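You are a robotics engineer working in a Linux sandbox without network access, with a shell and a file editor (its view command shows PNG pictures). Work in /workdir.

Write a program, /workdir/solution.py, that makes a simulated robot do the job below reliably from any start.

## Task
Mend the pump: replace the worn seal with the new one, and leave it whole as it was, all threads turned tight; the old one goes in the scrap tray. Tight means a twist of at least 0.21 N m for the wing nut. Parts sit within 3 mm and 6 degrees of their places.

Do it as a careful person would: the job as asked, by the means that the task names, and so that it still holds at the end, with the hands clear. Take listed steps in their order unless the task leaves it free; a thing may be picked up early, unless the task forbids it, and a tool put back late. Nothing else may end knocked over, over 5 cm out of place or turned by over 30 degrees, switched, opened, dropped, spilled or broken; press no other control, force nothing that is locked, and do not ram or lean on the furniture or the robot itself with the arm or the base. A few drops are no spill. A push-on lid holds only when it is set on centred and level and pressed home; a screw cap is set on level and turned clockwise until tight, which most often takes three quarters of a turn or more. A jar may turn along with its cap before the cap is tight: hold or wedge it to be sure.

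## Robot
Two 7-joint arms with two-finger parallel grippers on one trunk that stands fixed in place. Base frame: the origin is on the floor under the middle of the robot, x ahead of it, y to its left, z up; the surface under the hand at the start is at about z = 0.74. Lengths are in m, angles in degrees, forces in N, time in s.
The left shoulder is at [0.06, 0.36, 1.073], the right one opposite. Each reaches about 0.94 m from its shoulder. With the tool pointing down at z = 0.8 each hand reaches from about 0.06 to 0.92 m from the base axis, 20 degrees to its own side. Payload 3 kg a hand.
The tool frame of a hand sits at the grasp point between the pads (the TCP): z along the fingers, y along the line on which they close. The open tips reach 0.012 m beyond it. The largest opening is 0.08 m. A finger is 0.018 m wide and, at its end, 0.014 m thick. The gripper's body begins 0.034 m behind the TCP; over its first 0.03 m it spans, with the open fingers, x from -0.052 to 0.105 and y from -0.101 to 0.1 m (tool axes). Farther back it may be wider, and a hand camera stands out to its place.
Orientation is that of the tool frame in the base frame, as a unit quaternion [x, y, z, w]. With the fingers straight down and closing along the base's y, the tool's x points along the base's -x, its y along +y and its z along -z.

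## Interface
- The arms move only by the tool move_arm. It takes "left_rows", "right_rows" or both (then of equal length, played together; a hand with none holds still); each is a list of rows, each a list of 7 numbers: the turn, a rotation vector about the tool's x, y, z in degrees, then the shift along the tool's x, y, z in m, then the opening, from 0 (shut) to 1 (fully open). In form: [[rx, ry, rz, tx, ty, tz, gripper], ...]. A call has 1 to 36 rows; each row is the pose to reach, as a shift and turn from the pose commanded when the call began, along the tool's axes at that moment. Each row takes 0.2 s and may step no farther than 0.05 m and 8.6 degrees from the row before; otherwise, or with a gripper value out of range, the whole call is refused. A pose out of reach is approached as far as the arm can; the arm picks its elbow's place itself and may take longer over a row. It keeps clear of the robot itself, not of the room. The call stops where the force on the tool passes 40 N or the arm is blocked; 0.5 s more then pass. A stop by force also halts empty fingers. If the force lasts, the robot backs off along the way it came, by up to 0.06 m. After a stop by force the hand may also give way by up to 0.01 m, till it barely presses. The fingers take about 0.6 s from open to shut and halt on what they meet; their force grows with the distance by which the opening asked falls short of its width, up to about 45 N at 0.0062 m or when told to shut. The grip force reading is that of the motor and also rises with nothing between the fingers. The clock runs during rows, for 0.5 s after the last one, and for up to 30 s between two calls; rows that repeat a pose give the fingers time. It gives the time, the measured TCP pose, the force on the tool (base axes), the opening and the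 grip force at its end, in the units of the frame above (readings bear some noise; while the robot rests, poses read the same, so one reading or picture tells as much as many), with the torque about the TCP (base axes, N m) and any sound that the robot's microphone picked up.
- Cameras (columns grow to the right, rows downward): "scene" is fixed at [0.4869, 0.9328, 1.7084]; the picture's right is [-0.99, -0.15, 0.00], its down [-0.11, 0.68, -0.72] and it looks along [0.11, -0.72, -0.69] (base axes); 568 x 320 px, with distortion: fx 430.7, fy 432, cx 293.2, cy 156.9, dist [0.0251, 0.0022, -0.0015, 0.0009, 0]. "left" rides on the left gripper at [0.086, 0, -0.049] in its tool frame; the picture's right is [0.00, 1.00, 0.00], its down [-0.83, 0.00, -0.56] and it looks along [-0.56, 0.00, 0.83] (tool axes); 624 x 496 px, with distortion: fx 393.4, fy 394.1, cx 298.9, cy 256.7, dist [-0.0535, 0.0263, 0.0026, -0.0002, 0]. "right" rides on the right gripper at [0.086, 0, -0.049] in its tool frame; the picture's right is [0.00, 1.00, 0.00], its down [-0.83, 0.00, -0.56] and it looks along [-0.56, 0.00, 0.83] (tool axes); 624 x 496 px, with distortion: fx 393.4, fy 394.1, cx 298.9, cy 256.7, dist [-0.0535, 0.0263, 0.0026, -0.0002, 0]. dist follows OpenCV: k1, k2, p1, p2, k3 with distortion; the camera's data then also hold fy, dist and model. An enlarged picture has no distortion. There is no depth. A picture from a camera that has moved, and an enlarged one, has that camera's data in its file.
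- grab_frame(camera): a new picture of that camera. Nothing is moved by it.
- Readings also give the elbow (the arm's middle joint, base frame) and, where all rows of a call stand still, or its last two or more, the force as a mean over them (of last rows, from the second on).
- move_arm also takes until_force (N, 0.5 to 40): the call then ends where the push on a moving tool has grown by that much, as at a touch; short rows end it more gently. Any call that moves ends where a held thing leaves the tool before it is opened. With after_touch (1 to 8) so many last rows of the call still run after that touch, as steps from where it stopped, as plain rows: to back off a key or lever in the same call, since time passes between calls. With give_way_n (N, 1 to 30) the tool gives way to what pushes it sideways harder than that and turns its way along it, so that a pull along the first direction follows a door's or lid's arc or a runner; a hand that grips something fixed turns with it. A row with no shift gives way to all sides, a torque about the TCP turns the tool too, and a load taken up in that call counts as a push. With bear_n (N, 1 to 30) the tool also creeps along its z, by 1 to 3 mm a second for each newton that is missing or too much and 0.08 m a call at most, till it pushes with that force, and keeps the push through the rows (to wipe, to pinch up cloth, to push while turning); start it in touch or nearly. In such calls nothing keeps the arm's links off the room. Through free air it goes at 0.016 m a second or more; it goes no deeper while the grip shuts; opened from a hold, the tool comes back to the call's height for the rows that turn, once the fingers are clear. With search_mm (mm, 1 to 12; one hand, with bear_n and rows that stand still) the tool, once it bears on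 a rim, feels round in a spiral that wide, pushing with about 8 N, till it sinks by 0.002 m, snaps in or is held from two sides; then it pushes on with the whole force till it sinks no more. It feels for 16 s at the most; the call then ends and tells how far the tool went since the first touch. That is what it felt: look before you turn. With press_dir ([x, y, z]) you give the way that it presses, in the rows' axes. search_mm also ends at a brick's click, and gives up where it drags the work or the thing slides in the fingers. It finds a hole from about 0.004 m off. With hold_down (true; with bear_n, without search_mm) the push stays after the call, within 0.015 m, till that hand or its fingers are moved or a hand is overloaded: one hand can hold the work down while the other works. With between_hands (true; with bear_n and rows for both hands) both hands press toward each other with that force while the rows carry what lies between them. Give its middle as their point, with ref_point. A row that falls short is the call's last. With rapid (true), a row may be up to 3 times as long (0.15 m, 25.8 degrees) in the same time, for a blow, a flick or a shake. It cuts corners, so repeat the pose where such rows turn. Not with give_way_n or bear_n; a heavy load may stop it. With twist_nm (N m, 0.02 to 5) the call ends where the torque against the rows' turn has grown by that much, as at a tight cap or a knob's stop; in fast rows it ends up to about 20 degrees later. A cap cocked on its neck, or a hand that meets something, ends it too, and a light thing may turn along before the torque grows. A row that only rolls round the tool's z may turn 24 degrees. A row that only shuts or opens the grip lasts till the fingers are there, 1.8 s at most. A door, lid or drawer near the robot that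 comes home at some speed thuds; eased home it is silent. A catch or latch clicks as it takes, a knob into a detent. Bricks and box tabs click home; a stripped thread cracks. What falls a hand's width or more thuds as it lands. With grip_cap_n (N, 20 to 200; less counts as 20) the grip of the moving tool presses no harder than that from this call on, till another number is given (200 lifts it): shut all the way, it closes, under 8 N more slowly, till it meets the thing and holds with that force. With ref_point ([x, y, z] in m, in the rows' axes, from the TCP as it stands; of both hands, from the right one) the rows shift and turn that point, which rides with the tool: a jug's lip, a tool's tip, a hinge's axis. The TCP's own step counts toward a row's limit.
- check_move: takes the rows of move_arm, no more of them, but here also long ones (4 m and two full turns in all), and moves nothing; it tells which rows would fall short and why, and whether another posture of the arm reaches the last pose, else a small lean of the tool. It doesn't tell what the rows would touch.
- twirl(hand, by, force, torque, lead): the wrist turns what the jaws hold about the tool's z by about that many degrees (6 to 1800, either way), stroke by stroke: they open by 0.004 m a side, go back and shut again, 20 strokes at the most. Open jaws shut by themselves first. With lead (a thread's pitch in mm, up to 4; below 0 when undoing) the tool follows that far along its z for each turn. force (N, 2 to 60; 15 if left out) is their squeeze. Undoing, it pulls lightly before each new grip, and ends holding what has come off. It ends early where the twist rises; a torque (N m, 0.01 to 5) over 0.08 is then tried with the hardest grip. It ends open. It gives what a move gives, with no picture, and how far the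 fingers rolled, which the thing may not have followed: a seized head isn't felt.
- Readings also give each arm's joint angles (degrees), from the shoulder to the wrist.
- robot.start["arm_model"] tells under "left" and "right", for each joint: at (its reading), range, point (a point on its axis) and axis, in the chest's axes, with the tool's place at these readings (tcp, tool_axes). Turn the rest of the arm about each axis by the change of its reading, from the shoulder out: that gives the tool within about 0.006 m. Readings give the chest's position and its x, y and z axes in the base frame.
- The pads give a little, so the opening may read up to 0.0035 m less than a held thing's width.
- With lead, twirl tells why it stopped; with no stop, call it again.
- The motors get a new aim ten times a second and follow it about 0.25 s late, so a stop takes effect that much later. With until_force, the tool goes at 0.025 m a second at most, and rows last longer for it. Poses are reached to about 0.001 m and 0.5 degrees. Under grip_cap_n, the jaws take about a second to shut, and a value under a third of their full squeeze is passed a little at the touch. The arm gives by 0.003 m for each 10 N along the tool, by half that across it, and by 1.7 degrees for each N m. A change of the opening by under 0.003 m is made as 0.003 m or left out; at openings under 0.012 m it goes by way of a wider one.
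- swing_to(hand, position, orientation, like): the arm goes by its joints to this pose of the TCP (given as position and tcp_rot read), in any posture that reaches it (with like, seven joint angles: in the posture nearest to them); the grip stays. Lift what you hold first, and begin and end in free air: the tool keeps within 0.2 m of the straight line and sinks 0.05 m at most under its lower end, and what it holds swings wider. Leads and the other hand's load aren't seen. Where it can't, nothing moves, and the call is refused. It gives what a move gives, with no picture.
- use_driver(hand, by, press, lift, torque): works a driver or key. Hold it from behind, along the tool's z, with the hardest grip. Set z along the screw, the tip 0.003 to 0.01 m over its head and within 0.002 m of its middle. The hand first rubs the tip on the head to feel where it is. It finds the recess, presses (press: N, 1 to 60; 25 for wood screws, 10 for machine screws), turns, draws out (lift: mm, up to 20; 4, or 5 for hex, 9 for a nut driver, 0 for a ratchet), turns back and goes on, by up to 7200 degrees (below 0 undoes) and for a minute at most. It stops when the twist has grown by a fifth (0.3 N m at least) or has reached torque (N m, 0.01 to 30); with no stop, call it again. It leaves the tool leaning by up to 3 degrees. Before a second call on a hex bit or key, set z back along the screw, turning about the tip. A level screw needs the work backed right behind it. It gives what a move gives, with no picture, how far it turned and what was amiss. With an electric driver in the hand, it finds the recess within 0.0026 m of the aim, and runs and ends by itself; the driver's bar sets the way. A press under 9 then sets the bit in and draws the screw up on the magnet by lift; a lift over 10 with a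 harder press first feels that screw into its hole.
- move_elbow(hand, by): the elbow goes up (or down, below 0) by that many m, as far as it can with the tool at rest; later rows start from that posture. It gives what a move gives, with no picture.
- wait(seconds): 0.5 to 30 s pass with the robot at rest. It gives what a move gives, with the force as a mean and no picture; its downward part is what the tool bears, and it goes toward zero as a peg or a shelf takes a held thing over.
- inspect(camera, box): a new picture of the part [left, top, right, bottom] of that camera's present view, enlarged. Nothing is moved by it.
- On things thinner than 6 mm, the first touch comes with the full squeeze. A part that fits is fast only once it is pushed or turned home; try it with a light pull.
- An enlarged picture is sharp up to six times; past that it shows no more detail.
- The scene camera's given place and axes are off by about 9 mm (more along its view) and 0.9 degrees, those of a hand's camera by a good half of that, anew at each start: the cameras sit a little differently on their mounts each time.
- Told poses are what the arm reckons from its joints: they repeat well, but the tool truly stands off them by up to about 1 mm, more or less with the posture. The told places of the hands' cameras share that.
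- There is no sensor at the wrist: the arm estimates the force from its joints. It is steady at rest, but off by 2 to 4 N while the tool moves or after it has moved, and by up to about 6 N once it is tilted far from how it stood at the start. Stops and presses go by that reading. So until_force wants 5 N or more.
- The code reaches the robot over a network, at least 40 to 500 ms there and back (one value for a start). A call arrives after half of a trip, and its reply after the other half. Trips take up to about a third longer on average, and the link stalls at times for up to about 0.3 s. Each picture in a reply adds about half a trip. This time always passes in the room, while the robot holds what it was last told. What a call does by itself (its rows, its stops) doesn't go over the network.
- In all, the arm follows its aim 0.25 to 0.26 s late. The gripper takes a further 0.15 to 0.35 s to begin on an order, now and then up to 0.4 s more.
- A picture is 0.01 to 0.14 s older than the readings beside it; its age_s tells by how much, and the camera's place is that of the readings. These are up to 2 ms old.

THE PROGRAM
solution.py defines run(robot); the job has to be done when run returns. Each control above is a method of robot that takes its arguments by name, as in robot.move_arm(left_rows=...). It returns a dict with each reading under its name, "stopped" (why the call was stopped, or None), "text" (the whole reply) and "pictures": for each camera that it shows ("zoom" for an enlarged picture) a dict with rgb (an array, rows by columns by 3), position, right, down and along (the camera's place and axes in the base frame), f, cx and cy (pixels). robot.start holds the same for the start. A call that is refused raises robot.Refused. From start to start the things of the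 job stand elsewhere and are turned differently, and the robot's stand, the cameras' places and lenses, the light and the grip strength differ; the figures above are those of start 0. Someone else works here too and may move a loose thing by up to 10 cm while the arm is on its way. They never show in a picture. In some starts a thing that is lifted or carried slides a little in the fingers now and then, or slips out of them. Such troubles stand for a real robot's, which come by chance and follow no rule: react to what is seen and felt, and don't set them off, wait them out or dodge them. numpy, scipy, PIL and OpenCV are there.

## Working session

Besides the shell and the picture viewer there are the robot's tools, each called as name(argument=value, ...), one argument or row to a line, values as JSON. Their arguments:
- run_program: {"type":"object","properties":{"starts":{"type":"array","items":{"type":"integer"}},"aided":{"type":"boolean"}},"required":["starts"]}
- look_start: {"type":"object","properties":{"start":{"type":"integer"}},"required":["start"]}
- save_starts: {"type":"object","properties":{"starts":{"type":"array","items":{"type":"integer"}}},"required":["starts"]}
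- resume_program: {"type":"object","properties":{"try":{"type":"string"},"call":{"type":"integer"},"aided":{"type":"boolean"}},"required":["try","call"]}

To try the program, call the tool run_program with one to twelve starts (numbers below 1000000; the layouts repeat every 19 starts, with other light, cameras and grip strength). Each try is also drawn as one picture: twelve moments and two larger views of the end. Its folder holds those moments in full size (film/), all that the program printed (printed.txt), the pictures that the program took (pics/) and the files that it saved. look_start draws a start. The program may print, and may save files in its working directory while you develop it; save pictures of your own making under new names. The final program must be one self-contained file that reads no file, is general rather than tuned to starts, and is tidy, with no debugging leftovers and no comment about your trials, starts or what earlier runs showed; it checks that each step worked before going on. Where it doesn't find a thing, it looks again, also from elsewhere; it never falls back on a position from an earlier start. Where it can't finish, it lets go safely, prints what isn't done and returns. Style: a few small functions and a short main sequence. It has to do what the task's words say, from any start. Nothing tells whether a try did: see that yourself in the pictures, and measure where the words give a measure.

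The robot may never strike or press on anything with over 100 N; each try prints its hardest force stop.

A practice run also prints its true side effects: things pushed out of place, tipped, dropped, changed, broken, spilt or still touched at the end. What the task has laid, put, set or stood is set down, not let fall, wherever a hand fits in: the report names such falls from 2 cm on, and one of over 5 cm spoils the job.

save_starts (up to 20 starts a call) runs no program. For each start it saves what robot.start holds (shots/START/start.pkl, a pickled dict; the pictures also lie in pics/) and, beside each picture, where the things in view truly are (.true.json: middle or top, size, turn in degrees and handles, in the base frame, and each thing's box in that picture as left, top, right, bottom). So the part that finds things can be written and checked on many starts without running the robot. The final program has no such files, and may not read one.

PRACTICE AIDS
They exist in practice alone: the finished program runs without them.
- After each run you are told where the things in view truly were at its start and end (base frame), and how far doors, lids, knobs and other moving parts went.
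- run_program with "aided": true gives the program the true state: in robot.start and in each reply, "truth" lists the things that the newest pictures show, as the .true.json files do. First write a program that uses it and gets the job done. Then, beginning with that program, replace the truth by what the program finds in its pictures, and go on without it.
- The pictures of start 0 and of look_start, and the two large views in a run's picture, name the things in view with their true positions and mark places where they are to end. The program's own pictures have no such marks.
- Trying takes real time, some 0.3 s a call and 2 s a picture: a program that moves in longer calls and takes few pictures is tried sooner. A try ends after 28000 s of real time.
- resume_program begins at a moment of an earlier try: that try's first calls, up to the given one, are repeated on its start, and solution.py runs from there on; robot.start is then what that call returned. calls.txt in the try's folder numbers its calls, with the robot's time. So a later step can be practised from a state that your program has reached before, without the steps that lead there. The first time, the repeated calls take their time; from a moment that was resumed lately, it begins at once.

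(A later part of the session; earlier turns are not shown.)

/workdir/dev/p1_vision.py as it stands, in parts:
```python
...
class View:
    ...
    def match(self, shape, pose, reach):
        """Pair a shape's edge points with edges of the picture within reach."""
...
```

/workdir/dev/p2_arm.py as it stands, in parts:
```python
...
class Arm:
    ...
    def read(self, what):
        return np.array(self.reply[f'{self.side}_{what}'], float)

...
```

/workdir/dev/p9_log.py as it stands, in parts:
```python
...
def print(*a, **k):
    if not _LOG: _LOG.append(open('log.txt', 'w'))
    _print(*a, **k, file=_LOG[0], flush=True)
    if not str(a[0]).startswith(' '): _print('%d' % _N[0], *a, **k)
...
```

```bash
cd /workdir/runs; for r in 040_start391 050_start441 051_start441 051_start391 040_start393; do echo "== $r"; n=$(grep -n "press_on" $r/log.txt | head -1 | cut -d: -f1); sed -n "$((n-8)),$((n+26))p" $r/log.txt | cut -c1-230; done
```

```text
== 040_start391
  200 553s l lower<take n9 [0.5442 0.1103 0.755 ] [ -0.2  -0.1 -20. ] F [1.0, 1.6, -0.9] Tz 0.09 gap 0.029  
  201 554s l grip<take n2 [0.5441 0.1102 0.754 ] [ -0.2  -0.1 -20. ] F [0.2, 1.0, -0.5] Tz 0.1 gap 0.0165  
  202 556s l pick<fetch n3 [0.5446 0.11   0.7794] [ -0.2  -0.1 -20. ] F [-0.1, 1.3, -0.3] Tz -0.14 gap 0.0165  
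  203 559s l travel<bring n15 [0.7246 0.0095 0.8554] [ -0.2  -0.1 -20. ] F [0.7, -0.3, -0.1] Tz 0.05 gap 0.0165  
    204 held retainer agree 0.40 [0.7246 0.0094 0.8419] yaw -0.0 tilt 0 TRUE [0.726, 0.01, 0.848] yaw -89.0 tilt 0
    204 hold changed [ 0.   -0.    1.05] yaw 0.0
  205 561s l settle<bring n2 [0.7246 0.0096 0.8541] [ -0.2  -0.1 -20. ] F [0.6, -1.0, 0.5] Tz 0.21 gap 0.0165  
  206 swing err [ 0.   0.1 -0.2] 
  207 564s l lower<press_on n8 [0.7242 0.0094 0.8408] [ -0.2  -0.1 -20. ] F [1.6, 0.1, 1.4] Tz 0.08 gap 0.0165  stopped in row 8 (left hand): the force on the tool changed by as much as was asked; the commanded pose now li
  208 565s l lower<press_on n3 [0.7242 0.0095 0.8408] [ -0.2  -0.1 -20. ] F [1.4, 0.0, 1.2] Tz 0.03 gap 0.0165  stopped in row 3 (left hand): the force on the tool changed by as much as was asked; the commanded pose now li
  209 567s l press_on<persist n7 [0.7255 0.0092 0.8399] [ -0.2  -0.2 -20. ] F [-5.6, 4.1, 18.5] Tz 0.05 gap 0.0165  
  210 569s l press_on<persist n2 [0.7255 0.0093 0.8367] [ -0.2  -0.1 -20. ] F [-1.3, 1.9, 3.7] Tz -0.09 gap 0.0165  stopped in row 2 (left hand): the force on the tool passed its limit at 40 N (the readings are from after the 
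  211 570s l comes_along<press_on n2 [0.7254 0.0093 0.837 ] [ -0.2   0.  -20. ] F [1.7, 0.2, -1.9] Tz -0.04 gap 0.0165  
  212 571s l press_on<persist n2 [0.7255 0.0093 0.8368] [ -0.2  -0.1 -20. ] F [-1.7, 2.0, 3.3] Tz -0.04 gap 0.0165  
  213 572s l grip<let_go n2 [0.7254 0.0093 0.837 ] [ -0.2   0.  -20. ] F [0.2, 0.6, -0.6] Tz -0.03 gap 0.0275  
  214 574s l let_go<leave n3 [0.7249 0.0096 0.8837] [ -0.2   0.  -20. ] F [-1.0, -0.2, -1.4] Tz 0.04 gap 0.0275  
    215 spot retainer span 0.004 agree 0.78 [0.7253 0.0094 0.8219] yaw -0.0 tilt 0 moved [ 0.8 -0.1  0. ] TRUE [0.725, 0.01, 0.83] yaw -94.0 tilt 0
  216 578s l travel<take n12 [0.5062 0.2501 0.8385] [  0.1  -0.2 -22.1] F [0.6, -0.2, 1.0] Tz 0.08 gap 0.0444  
    217 spot casing span 0.008 agree 0.65 [0.5055 0.2496 0.7399] yaw -2.2 tilt 0 moved [-0.   0.2  0. ] TRUE [0.507, 0.25, 0.771] yaw -92.0 tilt 0
  218 581s l settle<take n2 [0.506  0.2497 0.8099] [  0.2  -0.2 -22.1] F [0.4, 1.7, -0.2] Tz 0.06 gap 0.0444  
  219 swing err [ 0.5  0.1 -0. ] 
  220 584s l lower<take n9 [0.5056 0.2495 0.7902] [  0.1  -0.2 -22.1] F [0.6, 0.4, 0.6] Tz 0.14 gap 0.0444  
  221 586s l grip<take n2 [0.5051 0.2493 0.7899] [  0.   0. -22.] F [0.2, 0.9, 0.5] Tz 0.15 gap 0.0323  
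  222 587s l pick<fetch n3 [0.5055 0.25   0.8148] [  0.    0.1 -22.1] F [0.7, 0.9, -5.7] Tz -0.05 gap 0.0323  
  223 592s l travel<bring n20 [0.7248 0.0099 0.8908] [  0.2   0.2 -19.9] F [1.1, -0.9, -6.6] Tz -0.03 gap 0.0323  
    224 held casing agree 0.58 [0.7246 0.01   0.8407] yaw -1.8 tilt 0 TRUE [0.726, 0.01, 0.872] yaw -92.0 tilt 0
    224 hold changed [ 0.   -0.   -0.09] yaw -1.9
  225 594s l settle<bring n2 [0.7248 0.0099 0.8912] [  0.1   0.2 -18.4] F [0.9, -0.9, -6.7] Tz -0.14 gap 0.0323  
  226 swing err [ 0.2  0.4 -0.1] 
  227 599s l lower<slide_on n18 [0.7254 0.0095 0.842 ] [  0.    0.  -18.4] F [0.3, 0.8, -1.5] Tz 0.07 gap 0.0323  
  228 600s l grip<let_go n2 [0.7242 0.0093 0.841 ] [  0.    0.  -18.4] F [0.8, 1.0, 1.5] Tz 0.11 gap 0.0442  
  229 601s l let_go<leave n3 [0.7243 0.0092 0.8904] [  0.    0.  -18.3] F [0.2, 0.9, -0.1] Tz -0.09 gap 0.0442  
    230 spot casing span 0.004 agree 0.56 [0.7243 0.0097 0.7919] yaw -0.1 tilt 0 moved [-0.3  0.1  0. ] TRUE [0.726, 0.01, 0.823] yaw -90.0 tilt 0
  231 606s l travel<take n9 [0.7253 0.1902 0.8041] [  0.    0.  -19.5] F [1.3, 0.4, 0.2] Tz 0.05 gap 0.0163  
    232 spot wing nut 3 span 0.008 agree 0.58 [0.7247 0.19   0.7399] yaw -19.5 tilt 0 moved [-0.2  0.2  0. ] TRUE [0.725, 0.19, 0.748] yaw -20.0 tilt 0
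== 050_start441
  500 1140s l lower<take n9 [ 0.5745 -0.0205  0.7545] [ -0.1  -0.1 -15.1] F [-0.4, -0.3, -0.3] Tz 0.39 gap 0.0261  
  501 1142s l grip<take n2 [ 0.5746 -0.0204  0.7546] [ -0.1  -0.1 -15.1] F [-0.3, -0.4, -0.1] Tz 0.39 gap 0.0168  
  502 1143s l pick<fetch n3 [ 0.5742 -0.0208  0.7795] [ -0.1  -0.1 -15.1] F [-1.0, 0.1, -0.3] Tz 0.21 gap 0.0168  
  503 1147s l travel<bring n15 [0.6757 0.1596 0.856 ] [  0.    0.2 -19.8] F [-1.8, 0.3, -1.5] Tz 0.37 gap 0.0168  
    504 held retainer agree 0.54 [ 0.     -0.0001  0.0143] yaw 165.0 tilt 180 TRUE [0.675, 0.159, 0.848] yaw -94.0 tilt 0
    504 hold changed [-0.04 -0.14  0.19] yaw 0.0
  505 1148s l settle<bring n2 [0.6757 0.1596 0.856 ] [  0.    0.2 -19.8] F [-1.8, 0.3, -1.4] Tz 0.38 gap 0.0168  
  506 swing err [ 0.1 -0.3  0.6] 
  507 1152s l lower<press_on n8 [0.6761 0.1595 0.8421] [  0.    0.2 -19.8] F [-1.5, 0.1, 0.8] Tz 0.37 gap 0.0168  stopped in row 8 (left hand): the force on the tool changed by as much as was asked; the commanded pose now li
  508 1153s l lower<press_on n3 [0.676  0.1595 0.842 ] [  0.    0.2 -19.8] F [-1.2, 0.0, 0.3] Tz 0.45 gap 0.0168  stopped in row 3 (left hand): the force on the tool changed by as much as was asked; the commanded pose now li
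  509 1155s l press_on<persist n7 [0.6762 0.1597 0.8364] [ -0.   -0.1 -19.8] F [-5.9, 0.8, 12.1] Tz 0.29 gap 0.0165  
  510 1156s l press_on<persist n2 [0.6761 0.1595 0.8364] [  0.1  -0.1 -19.8] F [-5.2, 1.9, 13.0] Tz 0.29 gap 0.0165  
  511 1157s l press_on<persist n2 [0.6762 0.1595 0.8364] [  0.1  -0.1 -19.8] F [-9.7, 3.1, 17.8] Tz 0.28 gap 0.0165  
  512 1158s l press_on<persist n2 [0.6762 0.1595 0.8364] [  0.1  -0.1 -19.8] F [-10.6, 3.5, 20.0] Tz 0.29 gap 0.0165  
  513 1159s l press_on<persist n2 [0.6761 0.1595 0.8363] [  0.2  -0.3 -19.8] F [-12.3, 4.3, 24.0] Tz 0.31 gap 0.0165  
  514 1160s l press_on<persist n2 [0.6761 0.1595 0.8363] [  0.2  -0.3 -19.8] F [-13.2, 4.7, 25.8] Tz 0.28 gap 0.0165  
  515 1161s l press_on<persist n2 [0.6762 0.1595 0.836 ] [  0.2  -0.3 -19.8] F [-14.4, 5.2, 29.4] Tz 0.27 gap 0.0165  
  516 1162s l press_on<persist n2 [0.6763 0.1595 0.8356] [  0.   -0.5 -19.8] F [-12.5, 5.5, 31.0] Tz 0.27 gap 0.0165  
  517 1164s l press_on<persist n2 [0.6763 0.1595 0.8356] [  0.   -0.5 -19.8] F [-13.5, 5.8, 33.1] Tz 0.27 gap 0.0165  
  518 1165s l press_on<persist n2 [0.6768 0.1598 0.8368] [  0.   -0.6 -19.8] F [-6.4, 1.1, 4.1] Tz 0.27 gap 0.0165  stopped in row 2 (left hand): the force on the tool passed its limit at 41 N (the readings are from after the 
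  519 1166s l comes_along<press_on n2 [0.6765 0.1598 0.8386] [ -0.   -0.1 -19.9] F [-0.9, 0.1, -1.1] Tz 0.23 gap 0.0165  
  520 1167s l press_on<persist n2 [0.6764 0.1598 0.8369] [ -0.   -0.2 -19.9] F [-3.8, 1.6, 4.4] Tz 0.4 gap 0.0165  
  521 1169s l grip<let_go n2 [0.6763 0.1599 0.8371] [ -0.   -0.1 -19.8] F [-1.6, 0.5, -0.5] Tz 0.35 gap 0.0275  
  522 1170s l let_go<leave n3 [0.6761 0.1592 0.8843] [ -0.   -0.1 -19.9] F [-1.1, 0.2, -0.8] Tz 0.14 gap 0.0275  
    523 spot retainer span 0.004 agree 0.67 [0.6761 0.1598 0.8221] yaw -4.9 tilt 0 moved [0.6 0.2 0. ] TRUE [0.675, 0.16, 0.83] yaw -93.0 tilt 0
    523 grasp casing [0.4961 0.3991 0.7401] yaw -3.8 tilt 0 left [  0.4961   0.3991   0.7901  -0.      -0.     -18.7511] opening 0.0459
  524 1175s l travel<take n11 [0.4965 0.3989 0.8384] [  0.2   0.1 -19. ] F [-1.5, -0.1, 0.1] Tz 0.33 gap 0.0455  
    525 spot casing span 0.008 agree 0.59 [0.4965 0.3991 0.7401] yaw -3.8 tilt 0 moved [ 0.4 -0.   0. ] TRUE [0.497, 0.399, 0.771] yaw -94.0 tilt 0
  526 1178s l settle<take n2 [0.4971 0.3984 0.8101] [  0.2   0.1 -19. ] F [-1.2, 0.2, 0.0] Tz 0.27 gap 0.0455  
  527 swing err [-0.4 -0.1 -0.2] 
  528 1182s l lower<take n9 [0.4964 0.3988 0.7902] [  0.2   0.1 -19. ] F [-0.5, 0.5, -0.3] Tz 0.57 gap 0.0455  
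  529 1184s l grip<take n2 [0.4961 0.3988 0.7904] [  0.    0.1 -19. ] F [0.3, -0.2, -0.9] Tz 0.29 gap 0.0322  
  530 1185s l pick<fetch n3 [0.4957 0.3994 0.8146] [  0.    0.1 -19. ] F [-0.9, -0.5, -8.5] Tz 0.17 gap 0.0322  
  531 1190s l travel<bring n19 [0.6757 0.1591 0.891 ] [ -0.2   0.1 -14.9] F [-1.1, 0.0, -6.9] Tz 0.2 gap 0.0322  
    532 held casing agree 0.59 [ 0.     -0.0004  0.0504] yaw 162.3 tilt 180 TRUE [0.676, 0.159, 0.872] yaw -87.0 tilt 0
== 051_start441
  206 552s l lower<take n9 [ 0.6158 -0.041   0.7544] [ -0.   -0.1 -15.3] F [-0.8, -0.3, -0.9] Tz 0.55 gap 0.0261  
  207 554s l grip<take n2 [ 0.6159 -0.0409  0.7545] [ -0.   -0.1 -15.3] F [-0.8, -0.4, -0.8] Tz 0.53 gap 0.0168  
  208 555s l pick<fetch n3 [ 0.6158 -0.0411  0.7794] [ -0.   -0.1 -15.3] F [-1.0, -0.5, -0.5] Tz 0.29 gap 0.0168  
  209 559s l travel<bring n16 [0.6751 0.1594 0.8558] [  0.1  -0.  -20.1] F [-0.4, 1.1, -1.0] Tz 0.19 gap 0.0168  
    210 held retainer agree 0.54 [ 0.     -0.0004  0.0146] yaw 165.0 tilt 180 TRUE [0.674, 0.159, 0.848] yaw -95.0 tilt 0
    210 hold changed [-0.1  -0.38 -0.11] yaw 0.0
  211 560s l settle<bring n2 [0.6751 0.1593 0.8557] [  0.1  -0.  -20.1] F [-0.3, 1.2, -1.1] Tz 0.19 gap 0.0168  
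  212 swing err [-0.6 -0.6  0.2] 
  213 564s l lower<press_on n8 [0.6756 0.1601 0.8376] [  0.1  -0.  -20.1] F [-1.2, 0.6, 0.4] Tz 0.26 gap 0.0168  stopped in row 8 (left hand): the force on the tool changed by as much as was asked; the commanded pose now li
  214 565s l lower<press_on n2 [0.6757 0.1601 0.8376] [  0.1  -0.  -20.1] F [-1.3, 0.7, 2.0] Tz 0.27 gap 0.0168  
  215 566s l press_on<persist n4 [0.6761 0.1599 0.8374] [  0.1  -0.1 -20.1] F [-6.6, 2.8, 13.9] Tz 0.28 gap 0.0168  
  216 568s l press_on<persist n2 [0.6761 0.1599 0.8374] [  0.1  -0.1 -20.1] F [-7.5, 3.1, 15.9] Tz 0.27 gap 0.0168  
  217 569s l press_on<persist n2 [0.6761 0.1599 0.8374] [  0.1  -0.2 -20.2] F [-9.2, 3.7, 19.9] Tz 0.27 gap 0.0168  
  218 570s l press_on<persist n2 [0.6761 0.1599 0.8373] [  0.1  -0.2 -20.2] F [-10.2, 4.0, 21.7] Tz 0.26 gap 0.0168  
  219 571s l press_on<persist n2 [0.6762 0.1598 0.8359] [  0.1  -0.2 -20.2] F [-10.9, 3.5, 25.3] Tz 0.24 gap 0.0168 snap 
  220 572s l comes_along<press_on n2 [0.6761 0.1599 0.8358] [  0.1  -0.1 -20.3] F [6.4, -1.8, -9.5] Tz 0.22 gap 0.0165  
  221 573s l press_on<persist n2 [0.676  0.16   0.8358] [  0.2  -0.2 -20.1] F [-1.0, -0.2, -2.3] Tz 0.22 gap 0.0165  
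  222 574s l grip<let_go n2 [0.6754 0.1597 0.8362] [  0.1  -0.1 -20.3] F [-0.4, 0.6, -1.1] Tz 0.01 gap 0.0275  
  223 576s l let_go<leave n3 [0.6759 0.1597 0.886 ] [  0.2  -0.  -20.3] F [-1.7, 0.5, -1.2] Tz 0.44 gap 0.0275  
    224 spot retainer span 0.004 agree 0.75 [0.6756 0.1599 0.8219] yaw -5.1 tilt 0 moved [0.  0.3 0. ] TRUE [0.675, 0.16, 0.828] yaw -93.0 tilt 0
    224 grasp casing [0.4955 0.3996 0.7399] yaw -1.6 tilt 0 left [  0.4955   0.3996   0.7899  -0.      -0.     -16.5883] opening 0.0459
  225 580s l travel<take n11 [0.4956 0.4001 0.8397] [ -0.1   0.1 -16.6] F [-0.7, 0.3, -0.4] Tz 0.19 gap 0.0455  
    226 spot casing span 0.008 agree 0.60 [0.4951 0.399  0.7399] yaw -1.6 tilt 0 moved [-0.4 -0.6  0. ] TRUE [0.496, 0.398, 0.771] yaw -91.0 tilt 0
  227 583s l settle<take n2 [0.4958 0.399  0.8117] [ -0.1   0.1 -16.7] F [-1.1, -0.3, -0.9] Tz 0.39 gap 0.0455  
  228 swing err [ 0.7  0.  -0.2] 
  229 586s l lower<take n9 [0.4953 0.399  0.7896] [ -0.1   0.1 -16.7] F [-0.9, 0.3, -1.1] Tz 0.49 gap 0.0455  
  230 587s l grip<take n2 [0.4951 0.3989 0.7897] [  0.    0.  -16.7] F [-0.7, -0.4, -0.8] Tz 0.41 gap 0.0328  
  231 589s l pick<fetch n3 [0.4948 0.3988 0.8146] [ -0.1   0.1 -16.7] F [-0.9, 0.3, -7.8] Tz 0.47 gap 0.0328  
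  232 593s l travel<bring n19 [0.6758 0.1597 0.8907] [  0.1   0.2 -15.1] F [-1.3, 1.0, -6.8] Tz 0.55 gap 0.0328  
    233 held casing agree 0.57 [ 0.     -0.0004  0.0496] yaw 164.5 tilt 180 TRUE [0.676, 0.159, 0.872] yaw -89.0 tilt 0
    233 hold changed [-0.11 -0.41  0.39] yaw 0.5
  234 595s l settle<bring n2 [0.6758 0.1598 0.8905] [  0.1   0.2 -15.6] F [-1.4, 1.4, -7.1] Tz 0.49 gap 0.0328  
  235 swing err [ 0.2 -0.1 -0. ] 
  236 597s l slide_on<persist n2 [0.676  0.1598 0.8913] [  0.1   0.2 -15.6] F [-0.7, 0.9, -7.2] Tz 0.47 gap 0.0328  
  237 601s l lower<slide_on n18 [0.6757 0.1604 0.8425] [  0.    0.1 -15.7] F [-2.2, -0.3, -3.8] Tz 0.38 gap 0.0325  
== 051_start391
  202 539s l lower<take n9 [0.5445 0.1099 0.7546] [  0.    0.1 -14.9] F [0.7, 0.4, 1.5] Tz -0.07 gap 0.026  
  203 540s l grip<take n2 [0.5445 0.1099 0.7547] [  0.    0.1 -14.9] F [0.7, 0.5, 1.5] Tz -0.06 gap 0.0165  
  204 542s l pick<fetch n3 [0.5444 0.1099 0.7794] [  0.    0.1 -14.9] F [0.4, 0.1, -0.4] Tz -0.11 gap 0.0165  
  205 545s l travel<bring n15 [0.7249 0.0096 0.8556] [ -0.1   0.1 -20.1] F [-0.3, 0.6, 0.3] Tz -0.06 gap 0.0165  
    206 held retainer agree 0.39 [0.     0.     0.0147] yaw 165.0 tilt 180 TRUE [0.726, 0.01, 0.847] yaw -94.0 tilt 0
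    206 hold changed [ 0.    0.01 -0.17] yaw 0.0
  207 547s l settle<bring n2 [0.7248 0.0097 0.8556] [ -0.1   0.1 -20.1] F [-0.3, 0.5, 0.3] Tz -0.06 gap 0.0165  
  208 swing err [0.3 0.1 0. ] 
  209 550s l lower<press_on n8 [0.7249 0.0096 0.8416] [ -0.1   0.1 -20.1] F [0.2, 1.6, 1.1] Tz 0.14 gap 0.0165  stopped in row 8 (left hand): the force on the tool changed by as much as was asked; the commanded pose now li
  210 551s l lower<press_on n3 [0.7246 0.0095 0.8379] [ -0.1   0.  -20.1] F [-0.2, 1.4, 2.9] Tz 0.0 gap 0.0165  
  211 552s l press_on<persist n4 [0.7246 0.0095 0.8378] [ -0.1  -0.1 -20. ] F [-5.1, 4.2, 13.0] Tz 0.0 gap 0.0165  
  212 554s l press_on<persist n2 [0.7246 0.0095 0.8377] [ -0.1  -0.1 -20. ] F [-6.6, 5.0, 16.4] Tz -0.01 gap 0.0165  
  213 555s l press_on<persist n2 [0.7246 0.0094 0.8377] [ -0.1  -0.1 -20. ] F [-7.6, 5.5, 18.0] Tz 0.0 gap 0.0165  
  214 556s l press_on<persist n2 [0.7246 0.0094 0.8377] [ -0.1  -0.1 -20. ] F [-9.3, 6.6, 21.4] Tz 0.0 gap 0.0165  
  215 557s l press_on<persist n2 [0.7246 0.0094 0.8376] [ -0.1  -0.1 -20. ] F [-10.1, 7.0, 23.1] Tz 0.0 gap 0.0165  
  216 558s l press_on<persist n2 [0.7247 0.0094 0.8375] [ -0.2  -0.3 -20.1] F [-10.9, 7.5, 24.6] Tz 0.0 gap 0.0165  
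  217 559s l press_on<persist n2 [0.7251 0.0094 0.8359] [ -0.3  -0.3 -20. ] F [-10.6, 7.8, 24.7] Tz 0.09 gap 0.0165 snap 
  218 560s l comes_along<press_on n2 [0.7251 0.0094 0.8359] [ -0.1   0.  -20.1] F [7.4, -1.4, -8.4] Tz 0.08 gap 0.0165  
  219 561s l press_on<persist n2 [0.725  0.0095 0.8359] [  0.1  -0.  -20.2] F [0.7, 1.3, -2.1] Tz 0.07 gap 0.0165  
  220 562s l grip<let_go n2 [0.7241 0.0092 0.837 ] [  0.1  -0.  -20.2] F [0.1, 1.3, -0.2] Tz 0.03 gap 0.0275  
  221 563s l let_go<leave n3 [0.7247 0.0093 0.8863] [  0.1  -0.  -20.2] F [1.5, 1.0, 0.7] Tz -0.01 gap 0.0275  
    222 spot retainer span 0.004 agree 0.77 [0.7246 0.0097 0.8219] yaw -5.2 tilt 0 moved [0.1 0.2 0. ] TRUE [0.725, 0.01, 0.828] yaw -92.0 tilt 0
    222 grasp casing [0.505  0.2496 0.7399] yaw -1.8 tilt 0 left [  0.505    0.2496   0.7899  -0.      -0.     -16.8471] opening 0.0459
  223 568s l travel<take n12 [0.5046 0.2497 0.8397] [  0.2  -0.  -17. ] F [0.4, -0.1, 0.8] Tz 0.06 gap 0.0455  
    224 spot casing span 0.008 agree 0.64 [0.5051 0.2495 0.7399] yaw -1.9 tilt 0 moved [ 0.1 -0.1  0. ] TRUE [0.506, 0.25, 0.771] yaw -92.0 tilt 0
  225 570s l settle<take n2 [0.5051 0.2491 0.8122] [  0.2  -0.  -17.1] F [-0.1, -0.1, -0.5] Tz 0.05 gap 0.0455  
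  226 swing err [-0.1 -0.4  0.3] 
  227 574s l lower<take n9 [0.5053 0.2498 0.7899] [  0.2  -0.  -17.1] F [0.6, -0.1, 0.5] Tz 0.09 gap 0.0455  
  228 576s l grip<take n2 [0.5049 0.2502 0.79  ] [ -0.   -0.2 -17.1] F [-1.4, 0.4, 1.8] Tz 0.0 gap 0.0328  
  229 577s l pick<fetch n3 [0.5053 0.2495 0.8146] [ -0.   -0.1 -17.1] F [0.8, 0.3, -7.5] Tz 0.04 gap 0.0328  
  230 581s l travel<bring n20 [0.7244 0.0097 0.8907] [ -0.   -0.3 -15.1] F [0.1, 1.9, -6.5] Tz 0.02 gap 0.0328  
    231 held casing agree 0.58 [-0.     -0.0002  0.0506] yaw 163.7 tilt 180 TRUE [0.726, 0.01, 0.872] yaw -89.0 tilt 0
    231 hold changed [-0.05 -0.17 -0.6 ] yaw 1.3
  232 583s l settle<bring n2 [0.7246 0.01   0.8915] [ -0.   -0.2 -16.1] F [0.7, 1.0, -6.9] Tz 0.06 gap 0.0328  
  233 swing err [ 0.1  0.4 -0.1] 
== 040_start393
  232 598s l lower<take n9 [ 0.4447 -0.0409  0.7548] [  0.1  -0.  -19.8] F [2.5, 0.2, 3.5] Tz 0.13 gap 0.0288  
  233 599s l grip<take n2 [ 0.4447 -0.0409  0.7548] [  0.1  -0.  -19.8] F [2.6, 0.5, 3.6] Tz 0.12 gap 0.0165  
  234 600s l pick<fetch n3 [ 0.445  -0.0405  0.7799] [  0.1  -0.1 -19.9] F [1.7, -1.5, 1.3] Tz -0.18 gap 0.0165  
  235 604s l travel<bring n15 [0.6243 0.0604 0.8551] [  0.1  -0.  -19.8] F [2.6, -2.7, 2.9] Tz 0.06 gap 0.0165  
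    236 held retainer agree 0.51 [0.6243 0.0604 0.8407] yaw 0.2 tilt 0 TRUE [0.625, 0.06, 0.847] yaw -90.0 tilt 0
    236 hold changed [0.   0.   0.07] yaw -0.0
  237 605s l settle<bring n2 [0.6243 0.0603 0.8551] [  0.1  -0.  -19.8] F [2.7, -2.8, 2.7] Tz 0.05 gap 0.0165  
  238 swing err [-0.4  0.5 -0.4] 
  239 608s l lower<press_on n8 [0.6247 0.0598 0.8366] [  0.2  -0.2 -19.9] F [2.4, -2.5, 2.3] Tz 0.17 gap 0.0165 snap stopped in row 8 (left hand): the force on the tool changed by as much as was asked; the commanded pose now li
  240 610s l lower<press_on n2 [0.6246 0.0599 0.8366] [ -0.   -0.1 -19.8] F [2.6, -3.0, 0.5] Tz 0.16 gap 0.0165  
  241 611s l press_on<persist n4 [0.6246 0.0599 0.8365] [ -0.2  -0.2 -19.8] F [-2.2, -0.4, 12.1] Tz 0.21 gap 0.0165  
  242 612s l press_on<persist n2 [0.6246 0.0599 0.8364] [ -0.2  -0.3 -19.9] F [-4.0, 0.7, 16.6] Tz 0.16 gap 0.0165  
  243 613s l press_on<persist n2 [0.6246 0.0599 0.8363] [ -0.2  -0.3 -19.9] F [-4.7, 1.1, 18.3] Tz 0.15 gap 0.0165  
  244 614s l press_on<persist n2 [0.6246 0.0599 0.8362] [ -0.2  -0.3 -19.9] F [-5.4, 1.7, 20.4] Tz 0.16 gap 0.0165  
  245 615s l press_on<persist n2 [0.6246 0.0598 0.8361] [ -0.3  -0.2 -19.9] F [-7.0, 2.5, 24.4] Tz 0.16 gap 0.0165  
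  246 616s l press_on<persist n2 [0.625  0.0598 0.8363] [ -0.3  -0.2 -19.9] F [-7.5, 3.0, 26.2] Tz 0.17 gap 0.0165  
  247 617s l press_on<persist n2 [0.625  0.0596 0.8355] [ -0.3  -0.3 -19.9] F [-8.8, 3.8, 29.2] Tz 0.15 gap 0.0165  
  248 618s l press_on<persist n2 [0.6251 0.0596 0.8355] [ -0.4  -0.5 -19.9] F [-7.0, 2.5, 29.6] Tz 0.15 gap 0.0165  
  249 618s l press_on<persist n2 [0.6251 0.0595 0.8354] [ -0.4  -0.5 -19.9] F [-8.8, 3.3, 33.6] Tz 0.16 gap 0.0165  
  250 620s l press_on<persist n2 [0.6251 0.0595 0.8353] [ -0.5  -0.6 -19.9] F [-9.7, 3.9, 35.7] Tz 0.15 gap 0.0165  
  251 620s l press_on<persist n2 [0.6251 0.0595 0.8353] [ -0.3  -0.6 -19.9] F [-3.1, 0.3, 7.9] Tz 0.18 gap 0.0165  stopped in row 2 (left hand): the force on the tool passed its limit at 40 N (the readings are from after the 
  252 622s l comes_along<press_on n2 [0.625  0.0596 0.8354] [ -0.1   0.1 -20. ] F [5.0, -4.0, -7.0] Tz 0.12 gap 0.0165  
  253 622s l press_on<persist n2 [0.625  0.0596 0.8354] [ -0.2   0.2 -19.9] F [2.0, -2.6, -0.5] Tz 0.14 gap 0.0165  
  254 624s l grip<let_go n2 [0.6253 0.0596 0.8359] [ -0.2   0.2 -19.9] F [2.1, -1.8, 2.2] Tz 0.06 gap 0.0274  
  255 625s l let_go<leave n3 [0.6259 0.0599 0.8854] [ -0.2   0.2 -19.9] F [2.6, -1.1, 0.1] Tz -0.08 gap 0.0274  
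    256 spot retainer span 0.004 agree 0.73 [0.6246 0.0598 0.8221] yaw 0.1 tilt 0 moved [-0.1 -0.1  0. ] TRUE [0.625, 0.06, 0.828] yaw -87.0 tilt 0
  257 629s l travel<take n11 [0.4653 0.2997 0.8395] [ -0.2   0.  -21.7] F [1.3, -1.8, 1.6] Tz 0.11 gap 0.0445  
    258 spot casing span 0.008 agree 0.65 [0.4649 0.2997 0.7401] yaw -1.5 tilt 0 moved [0.1 0.2 0. ] TRUE [0.466, 0.3, 0.771] yaw -92.0 tilt 0
  259 632s l settle<take n2 [0.465  0.2999 0.8111] [ -0.2   0.  -21.7] F [3.1, -1.8, 3.1] Tz 0.12 gap 0.0445  
  260 swing err [ 0.8 -0.   0.1] 
  261 635s l lower<take n9 [0.465  0.2997 0.7903] [ -0.2   0.  -21.7] F [2.8, -1.7, 3.3] Tz 0.06 gap 0.0445  
  262 637s l grip<take n2 [0.4647 0.2997 0.7903] [  0.    0.  -21.6] F [2.2, -2.0, 3.2] Tz 0.05 gap 0.0325  
  263 638s l pick<fetch n3 [0.4645 0.2997 0.8151] [ -0.1   0.  -21.6] F [3.6, -0.2, -5.4] Tz -0.06 gap 0.0322  
  264 642s l travel<bring n19 [0.6253 0.0596 0.8905] [  0.    0.  -19.9] F [1.4, 0.1, -5.3] Tz 0.17 gap 0.0322  
    265 held casing agree 0.58 [0.6253 0.0596 0.8404] yaw -1.5 tilt 0 TRUE [0.627, 0.06, 0.871] yaw -92.0 tilt 0
```

```bash
cd /workdir/dev; sed -n 1,175p p1_vision.py
```

```text
"""Replace the worn seal of a small pump.

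Every thing on the bench is a set of convex solids. Their edges are fitted to the pictures of the
hand cameras, and the same solids tell where a hand has room. The hand cameras are calibrated on
the pump. Shapes are given in mm, everything else in m and degrees.
"""
from contextlib import suppress
from dataclasses import dataclass, replace
from itertools import islice, product

import cv2
import numpy as np
from scipy.optimize import least_squares
from scipy.spatial import ConvexHull
from scipy.spatial.transform import Rotation

HOVER = 0.05    # from this far back a hand looks at what it is about to take
PITCH = 0.001   # of the studs' thread
THREAD = 0.0065  # how far a wing nut rises before it is free
TIGHT = 0.55    # the rise of the wrist's twist at which a nut is tight, with room for the error of that reading
SEEN = 0.42     # the agreement of outline and picture from which a thing counts as seen


class Trouble(Exception):
    """A step did not work."""


class Lost(Trouble):
    """A thing cannot be found."""


# Geometry

def frame(place=(0, 0, 0), turn=(0, 0, 0)):
    """A 4x4 pose from a place and a rotation vector."""
    pose = np.eye(4)
    pose[:3, :3] = Rotation.from_rotvec(turn, degrees=True).as_matrix()
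    pose[:3, 3] = place
    return pose


def upright(x=0.0, y=0.0, z=0.0, yaw=0.0):
    return frame((x, y, z), (0, 0, yaw))


def carry(pose, points):
    return np.asarray(points) @ pose[:3, :3].T + pose[:3, 3]


def between(a, b):
    """Pose b in the frame of pose a."""
    return np.linalg.inv(a) @ b


def nudged(pose, shift=(0, 0, 0), turn=(0, 0, 0)):
    """A pose shifted, and turned on the spot, along the axes of the base."""
    return frame(pose[:3, 3] + shift, turn) @ frame(-pose[:3, 3]) @ pose


def turn_of(pose):
    return Rotation.from_matrix(pose[:3, :3]).as_rotvec(degrees=True)


def yaw_of(pose):
    return np.degrees(np.arctan2(pose[1, 0], pose[0, 0]))


def tilt_of(pose):
    return np.degrees(np.arccos(np.clip(pose[2, 2], -1, 1)))


def grid(span, step):
    """Level shifts that cover a square."""
    ticks = np.arange(-round(span / step), round(span / step) + 1) * step
    return np.stack(np.meshgrid(ticks, ticks, 0.0), axis=-1).reshape(-1, 3)


def ring(radius, z, x=0.0, y=0.0, sides=32):
    angle = np.arange(sides) * 2 * np.pi / sides
    return np.c_[x + radius * np.cos(angle), y + radius * np.sin(angle), np.full(sides, z)]


def oblong(x, y, radius, z):
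    """The rim of a rectangle with round corners."""
    rim = carry(upright(yaw=9), ring(radius, z, sides=20))
    return rim + np.sign(rim) * (x - radius, y - radius, 0)


def lathe(*profile, **where):
    return np.vstack([ring(radius, z, **where) for radius, z in profile])


def box(xs, ys, zs):
    return np.array(list(product(xs, ys, zs)), float)


class Shape:
    """Convex solids and the rims of holes in them, with points along their edges. Ragged solids have none."""

    def __init__(self, solids, rims=(), spacing=1.0, ragged=()):
        hulls = [ConvexHull(np.asarray(solid) / 1000) for solid in (*solids, *ragged)]
        self.faces = [np.unique(hull.equations.round(7), axis=0) for hull in hulls]
        self.tops = {hull.max_bound[2] for hull in hulls}
        self.corners = np.vstack([hull.points for hull in hulls])
        self.middle = (self.corners.min(axis=0) + self.corners.max(axis=0)) / 2
        self.radius = np.linalg.norm(self.corners - self.middle, axis=1).max()
        edges = [edge for hull in hulls[:len(solids)] for edge in self.hull_edges(hull)]
        for rim in rims:
            edges += [(a, b, (0, 0, 1), (0, 0, -1), True) for a, b in zip(rim / 1000, np.roll(rim, 1, 0) / 1000)]
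        rows = []
        for a, b, left, right, sharp in edges:
            length = np.linalg.norm(b - a)
            count = max(1, round(length * 1000 / spacing))
            rows += [[*(a + (b - a) * (k + 0.5) / count), *(b - a) / length, *left, *right, sharp]
                     for k in range(count)]
        self.edges = np.array(rows)
        self.skin = np.vstack([self.edges[::len(rows) // 400 + 1, :3], *(solid / 1000 for solid in ragged)])

    @staticmethod
    def hull_edges(hull):
        for i, neighbours in enumerate(hull.neighbors):
            for k, j in enumerate(neighbours):
                left, right = hull.equations[i, :3], hull.equations[j, :3]
                if i < j and left @ right < 0.9999:
                    a, b = hull.points[np.delete(hull.simplices[i], k)]
                    yield a, b, left, right, left @ right < 0.85

    def distance(self, points):
        """How far points lie outside the solids, at least."""
        return np.min([(points @ faces[:, :3].T + faces[:, 3]).max(axis=-1) for faces in self.faces], axis=0)

    def passage(self, points, ways, margin):
        """What share of their ways points go before they have left the solids behind for good."""
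        share = np.zeros(len(points))
        for faces in self.faces:
            change = ways @ faces[:, :3].T + 1e-12
            cross = (margin - points @ faces[:, :3].T - faces[:, 3]) / change
            enter, leave = np.where(change < 0, cross, 0).max(axis=1), np.where(change > 0, cross, 1).min(axis=1)
            share = np.maximum(share, leave * (enter < leave))
        return share

    def hides(self, points, eye):
        return self.passage(points, eye - points, -0.0001) > 0

    def outline(self, eye):
        """The edge points that show from a place, and the directions of their edges."""
        points, along, left, right, sharp = np.split(self.edges, [3, 6, 9, 12], axis=1)
        left, right = ((eye - points) * left).sum(axis=1) > 0, ((eye - points) * right).sum(axis=1) > 0
        shown = (left != right) | (left & (sharp[:, 0] > 0))
        shown[shown] = ~self.hides(points[shown], eye)
        return points[shown], along[shown]


# The things

STUDS = [(51 * np.cos(angle), 51 * np.sin(angle)) for angle in np.radians([115, -115, 0])]
JIG = ([box((-71.5, 71.5), (-71.5, 71.5), (0, 5.5)), lathe((54, 5.5), (54, 14)), lathe((37.6, 41), (37.6, 52)),
        lathe((4.5, 49), (4.5, 81), sides=12), lathe((3.5, 81), (3.5, 91), sides=12)]
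       + [lathe((8.6, 42), (8.6, 52), x=x, y=y, sides=20) for x, y in STUDS]
       + [lathe((2.8, 52), (2.8, 88), x=x, y=y, sides=10) for x, y in STUDS])
CASING = ([lathe((37.8, 0), (37.8, 24.5), (36.3, 26)), lathe((17, 26), (17, 56)), lathe((18.5, 56), (18.5, 62)),
           lathe((10.7, -30), (10.7, -57.7), sides=20)[:, ::-1] + (0, 0, 12)]
          + [lathe((8.3, 0), (8.3, 26.3), x=x, y=y, sides=20) for x, y in STUDS])
WING = np.array([(x, y, z) for y in (-1.4, 1.4) for x, z in
                 [(5.2, 1.5), (9, 1.5), (14.5, 8.5), (14.5, 14.7), (13, 17), (9, 17), (7, 14.7), (5.2, 8.5)]])
WALLS = [np.vstack([box((-46, 46), (36, 39), (0,)), box((-46, 46), (41, 44), (19.8,))]),
         np.vstack([box((47, 50), (-35, 35), (0,)), box((52, 54.8), (-35, 35), (19.8,))])]

WHOLE_PUMP = Shape(JIG + [solid + (0, 0, 52) for solid in CASING]
                   + [lathe((6.6, 78), (6.6, 87), x=x, y=y, sides=16) for x, y in STUDS], [ring(11.8, 114)], 2.5)
BARE_PUMP = Shape(JIG, [ring(12, 52)], 2.5, [lathe((30, 14), (30, 41), sides=16)])
COVER = Shape(CASING, [ring(11.8, 62)] + [ring(3.5, 26.3, x, y, 12) for x, y in STUDS], 2)
NUT = Shape([lathe((6.6, 0), (6.6, 9), sides=24), WING, WING * (-1, 1, 1)],
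            [ring(3.3, z, sides=24) for z in (0, 9)], 0.6)
RETAINER = Shape([lathe((9, 0), (9, 11.9), (7.6, 13))], [ring(4.9, 0), ring(9, 8.7)])
```

```bash
cd /workdir/runs; cat > /tmp/press.py <<'EOF'
import glob,re,numpy as np
for d in sorted(glob.glob('/workdir/runs/0[45]*_start*')):
    try: L=open(d+'/log.txt').read().split('\n')
    except: continue
    out=[];prev=None
    for i,l in enumerate(L):
        m=re.match(r'\s+(\d+) \d+s l (\S*press_on\S*) n\d+ \[([^\]]*)\] \[([^\]]*)\] F \[([^\]]*)\] Tz \S+ gap (\S+) ?(.*)',l)
        if m:
            p=np.array(m[3].split(),float);F=np.array(m[5].split(','),float)
            if m[2].startswith('lower'): out.append('L%.4f'%p[2]+('S' if 'snap' in l else '')); F0=F
            elif 'snap' in l: out.append('snap %.4f Fprev %s F %s'%(p[2],prev,F))
            elif 'limit' in l: out.append('LIMIT')
            prev=F
    print(d[14:],*out)
EOF
python3 /tmp/press.py
```

```text
040_start380 L0.8420 L0.8420 snap 0.8368 Fprev [-8.7  4.1 21.5] F [-8.7  4.5 21.9]
040_start385 L0.8376 snap 0.8362 Fprev [-7.9  2.6 25.7] F [-9.6  2.7 26.9]
040_start387 L0.8376 snap 0.8366 Fprev [-5.8  3.9 16. ] F [-7.1  4.  17.8]
040_start388 L0.8376 snap 0.8366 Fprev [-7.2  4.4 17.9] F [-9.   5.  19.2]
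040_start389 L0.8371 snap 0.8357 Fprev [-6.9  1.8 22.3] F [-8.7  3.  23.1]
040_start390 L0.8376 L0.8376 snap 0.8361 Fprev [-10.3   3.9  31.6] F [-11.5   4.4  31.9]
040_start391 L0.8408 L0.8408 LIMIT
040_start392 L0.8417 L0.8383 snap 0.8368 Fprev [-11.4   6.3  24.6] F [-11.2   6.2  23. ]
040_start393 L0.8366S L0.8366 LIMIT
040_start394 L0.8379 L0.8378 snap 0.8360 Fprev [-6.   1.2 28.8] F [-8.5  3.4 29.6]
040_start396 L0.8415 L0.8378 snap 0.8364 Fprev [-8.2  3.6 20.7] F [-9.2  4.4 21.2]
040_start398 L0.8379 snap 0.8364 Fprev [-3.4  1.5 23.2] F [-6.2  2.1 26.2]
041_start11
041_start12
041_start18 L0.8378 snap 0.8366 Fprev [1.1 3.1 2.4] F [-4.6  4.6 12.5]
041_start5 L0.8371 snap 0.8354 Fprev [-10.1   0.   28.2] F [-10.7   0.3  30.1]
041_start7 L0.8377 L0.8377 snap 0.8368 Fprev [-1.6  0.5 13.6] F [-3.1 -0.4 15.9]
041_start8 L0.8378 snap 0.8366 Fprev [-9.  6. 24.] F [-11.5   6.1  26.1]
042_start400 L0.8383 snap 0.8372 Fprev [-9.   3.4 18.9] F [-10.1   2.9  17.9]
042_start401 L0.8378 snap 0.8362 Fprev [-8.9  3.3 23.8] F [-9.5  4.3 25.7]
042_start402 L0.8370 snap 0.8357 Fprev [-6.4  2.9 18.1] F [-7.6  2.7 19.1]
042_start403 L0.8375 L0.8375 snap 0.8366 Fprev [-7.9  2.1 21. ] F [-7.6  3.  20.8]
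042_start404 L0.8365 snap 0.8352 Fprev [-8.8  4.6 27.3] F [-9.8  5.8 27.7]
042_start405 L0.8412 L0.8410 snap 0.8354 Fprev [0.1 1.6 0.4] F [-3.6  5.7 11.9]
042_start406 L0.8372 L0.8372 snap 0.8351 Fprev [-11.1   5.3  25.4] F [-9.2  5.1 26.3]
042_start407 L0.8374 snap 0.8364 Fprev [-3.9  1.4 16.8] F [-5.1  2.8 18.5]
042_start408 L0.8380 snap 0.8367 Fprev [-4.5  4.2 22.2] F [-5.5  4.6 22.8]
042_start409 L0.8373 snap 0.8362 Fprev [-4.7  3.6 16.1] F [-5.4  3.5 17.7]
042_start410 L0.8414 L0.8411 snap 0.8359 Fprev [-8.3  6.5 24. ] F [-9.4  7.3 23.2]
042_start411 L0.8376 snap 0.8356 Fprev [-9.4  7.4 24.6] F [-8.   6.  24.1]
043_start11 L0.8379 snap 0.8363 Fprev [-4.8  3.4 19.4] F [-5.3  4.5 22.2]
043_start12
043_start412
043_start414 L0.8421 L0.8384 snap 0.8372 Fprev [-10.4   5.   23.9] F [-11.6   5.2  24.2]
043_start7 L0.8377 snap 0.8363 Fprev [-4.3  2.1 14.1] F [-6.5  2.6 17. ]
043_start8 L0.8372 snap 0.8359 Fprev [-6.1  5.5 23.6] F [-8.3  7.5 25.6]
044_start12
045_start12 L0.8377 snap 0.8363 Fprev [-3.9  2.5 15.6] F [-6.9  5.1 18.4]
046_start412
047_start420 L0.8378 snap 0.8367 Fprev [-3.9  2.  18.7] F [-5.5  2.5 21.5]
047_start421 L0.8413 L0.8377 snap 0.8365 Fprev [-7.5  4.5 20.2] F [-9.1  4.9 20.5]
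047_start422 L0.8377 snap 0.8361 Fprev [-9.7  3.2 22.4] F [-10.3   2.8  22.8]
047_start423 L0.8376 L0.8375 snap 0.8355 Fprev [-7.2  4.8 27.9] F [-7.5  4.8 27.9]
047_start424 L0.8377 snap 0.8364 Fprev [-5.6  2.7 22.4] F [-6.4  4.4 25. ]
047_start425 L0.8374 snap 0.8362 Fprev [-2.1  1.4 14.1] F [-4.6  2.2 17.1]
047_start426 L0.8374 snap 0.8355 Fprev [-11.9   5.   22.9] F [-11.3   5.7  23.3]
047_start427 L0.8373 snap 0.8359 Fprev [-5.  -0.4 18.2] F [-7.9  1.2 22.4]
047_start428 L0.8379 L0.8379 snap 0.8362 Fprev [-10.2   3.2  27.8] F [-10.6   4.1  27.5]
047_start429 L0.8379 snap 0.8361 Fprev [-10.4   4.7  26.1] F [-9.4  6.8 27.1]
047_start430 L0.8380 snap 0.8370 Fprev [-9.   3.7 18.2] F [-10.2   3.6  18.4]
047_start431 L0.8375 snap 0.8362 Fprev [-6.1  5.  17. ] F [-8.   6.2 19.2]
048_start412
048_start432 L0.8371 snap 0.8358 Fprev [-6.1  3.3 20.6] F [-7.2  3.2 21.8]
048_start433 L0.8397 snap 0.8384 Fprev [-10.4   4.9  19.9] F [-11.8   5.5  21.1]
048_start434 L0.8372 L0.8371 snap 0.8359 Fprev [ 0.1 -0.3  2.2] F [ 1.2  1.1 12. ]
048_start435 L0.8380 snap 0.8366 Fprev [-5.3  1.8 16.9] F [-7.5  2.9 18.5]
048_start436
048_start437
048_start438 L0.8374 snap 0.8355 Fprev [-10.8   5.   27.5] F [-10.8   5.5  27.2]
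048_start439
048_start440 L0.8379 L0.8378 snap 0.8361 Fprev [-9.4  5.2 29.7] F [-8.8  3.9 30.1]
049_start412 L0.8376 snap 0.8364 Fprev [0.  1.4 3.9] F [-4.9  3.9 14.2]
049_start436
049_start437
049_start439 L0.8374 snap 0.8361 Fprev [-3.5  3.8 21.9] F [-5.   5.3 23.1]
049_start441
049_start442 L0.8416 L0.8413 snap 0.8366 Fprev [ 0.3 -0.6  0. ] F [-5.6  2.6 15. ]
049_start443 L0.8370 snap 0.8352 Fprev [-5.3  4.9 24.8] F [-6.7  5.3 26.4]
049_start444 L0.8386 snap 0.8370 Fprev [-11.4   2.3  22.3] F [-11.7   2.1  22. ]
050_start436 L0.8376 snap 0.8364 Fprev [-4.6  4.4 20.8] F [-5.2  4.7 21.4]
050_start437
050_start441 L0.8421 L0.8420 LIMIT
050_start445 L0.8376 snap 0.8355 Fprev [-6.7  4.7 22.9] F [-7.1  5.6 23.4]
050_start446
050_start447 L0.8379 snap 0.8362 Fprev [-6.6  3.7 23.2] F [-7.7  4.2 25.7]
050_start448 L0.8377 snap 0.8367 Fprev [-4.6  3.1 14.4] F [-6.5  4.1 16.7]
050_start449 L0.8361 snap 0.8345 Fprev [-6.7  5.1 20.6] F [-8.4  6.  23. ]
051_start391 L0.8416 L0.8379 snap 0.8359 Fprev [-10.9   7.5  24.6] F [-10.6   7.8  24.7]
051_start441 L0.8376 L0.8376 snap 0.8359 Fprev [-10.2   4.   21.7] F [-10.9   3.5  25.3]
```

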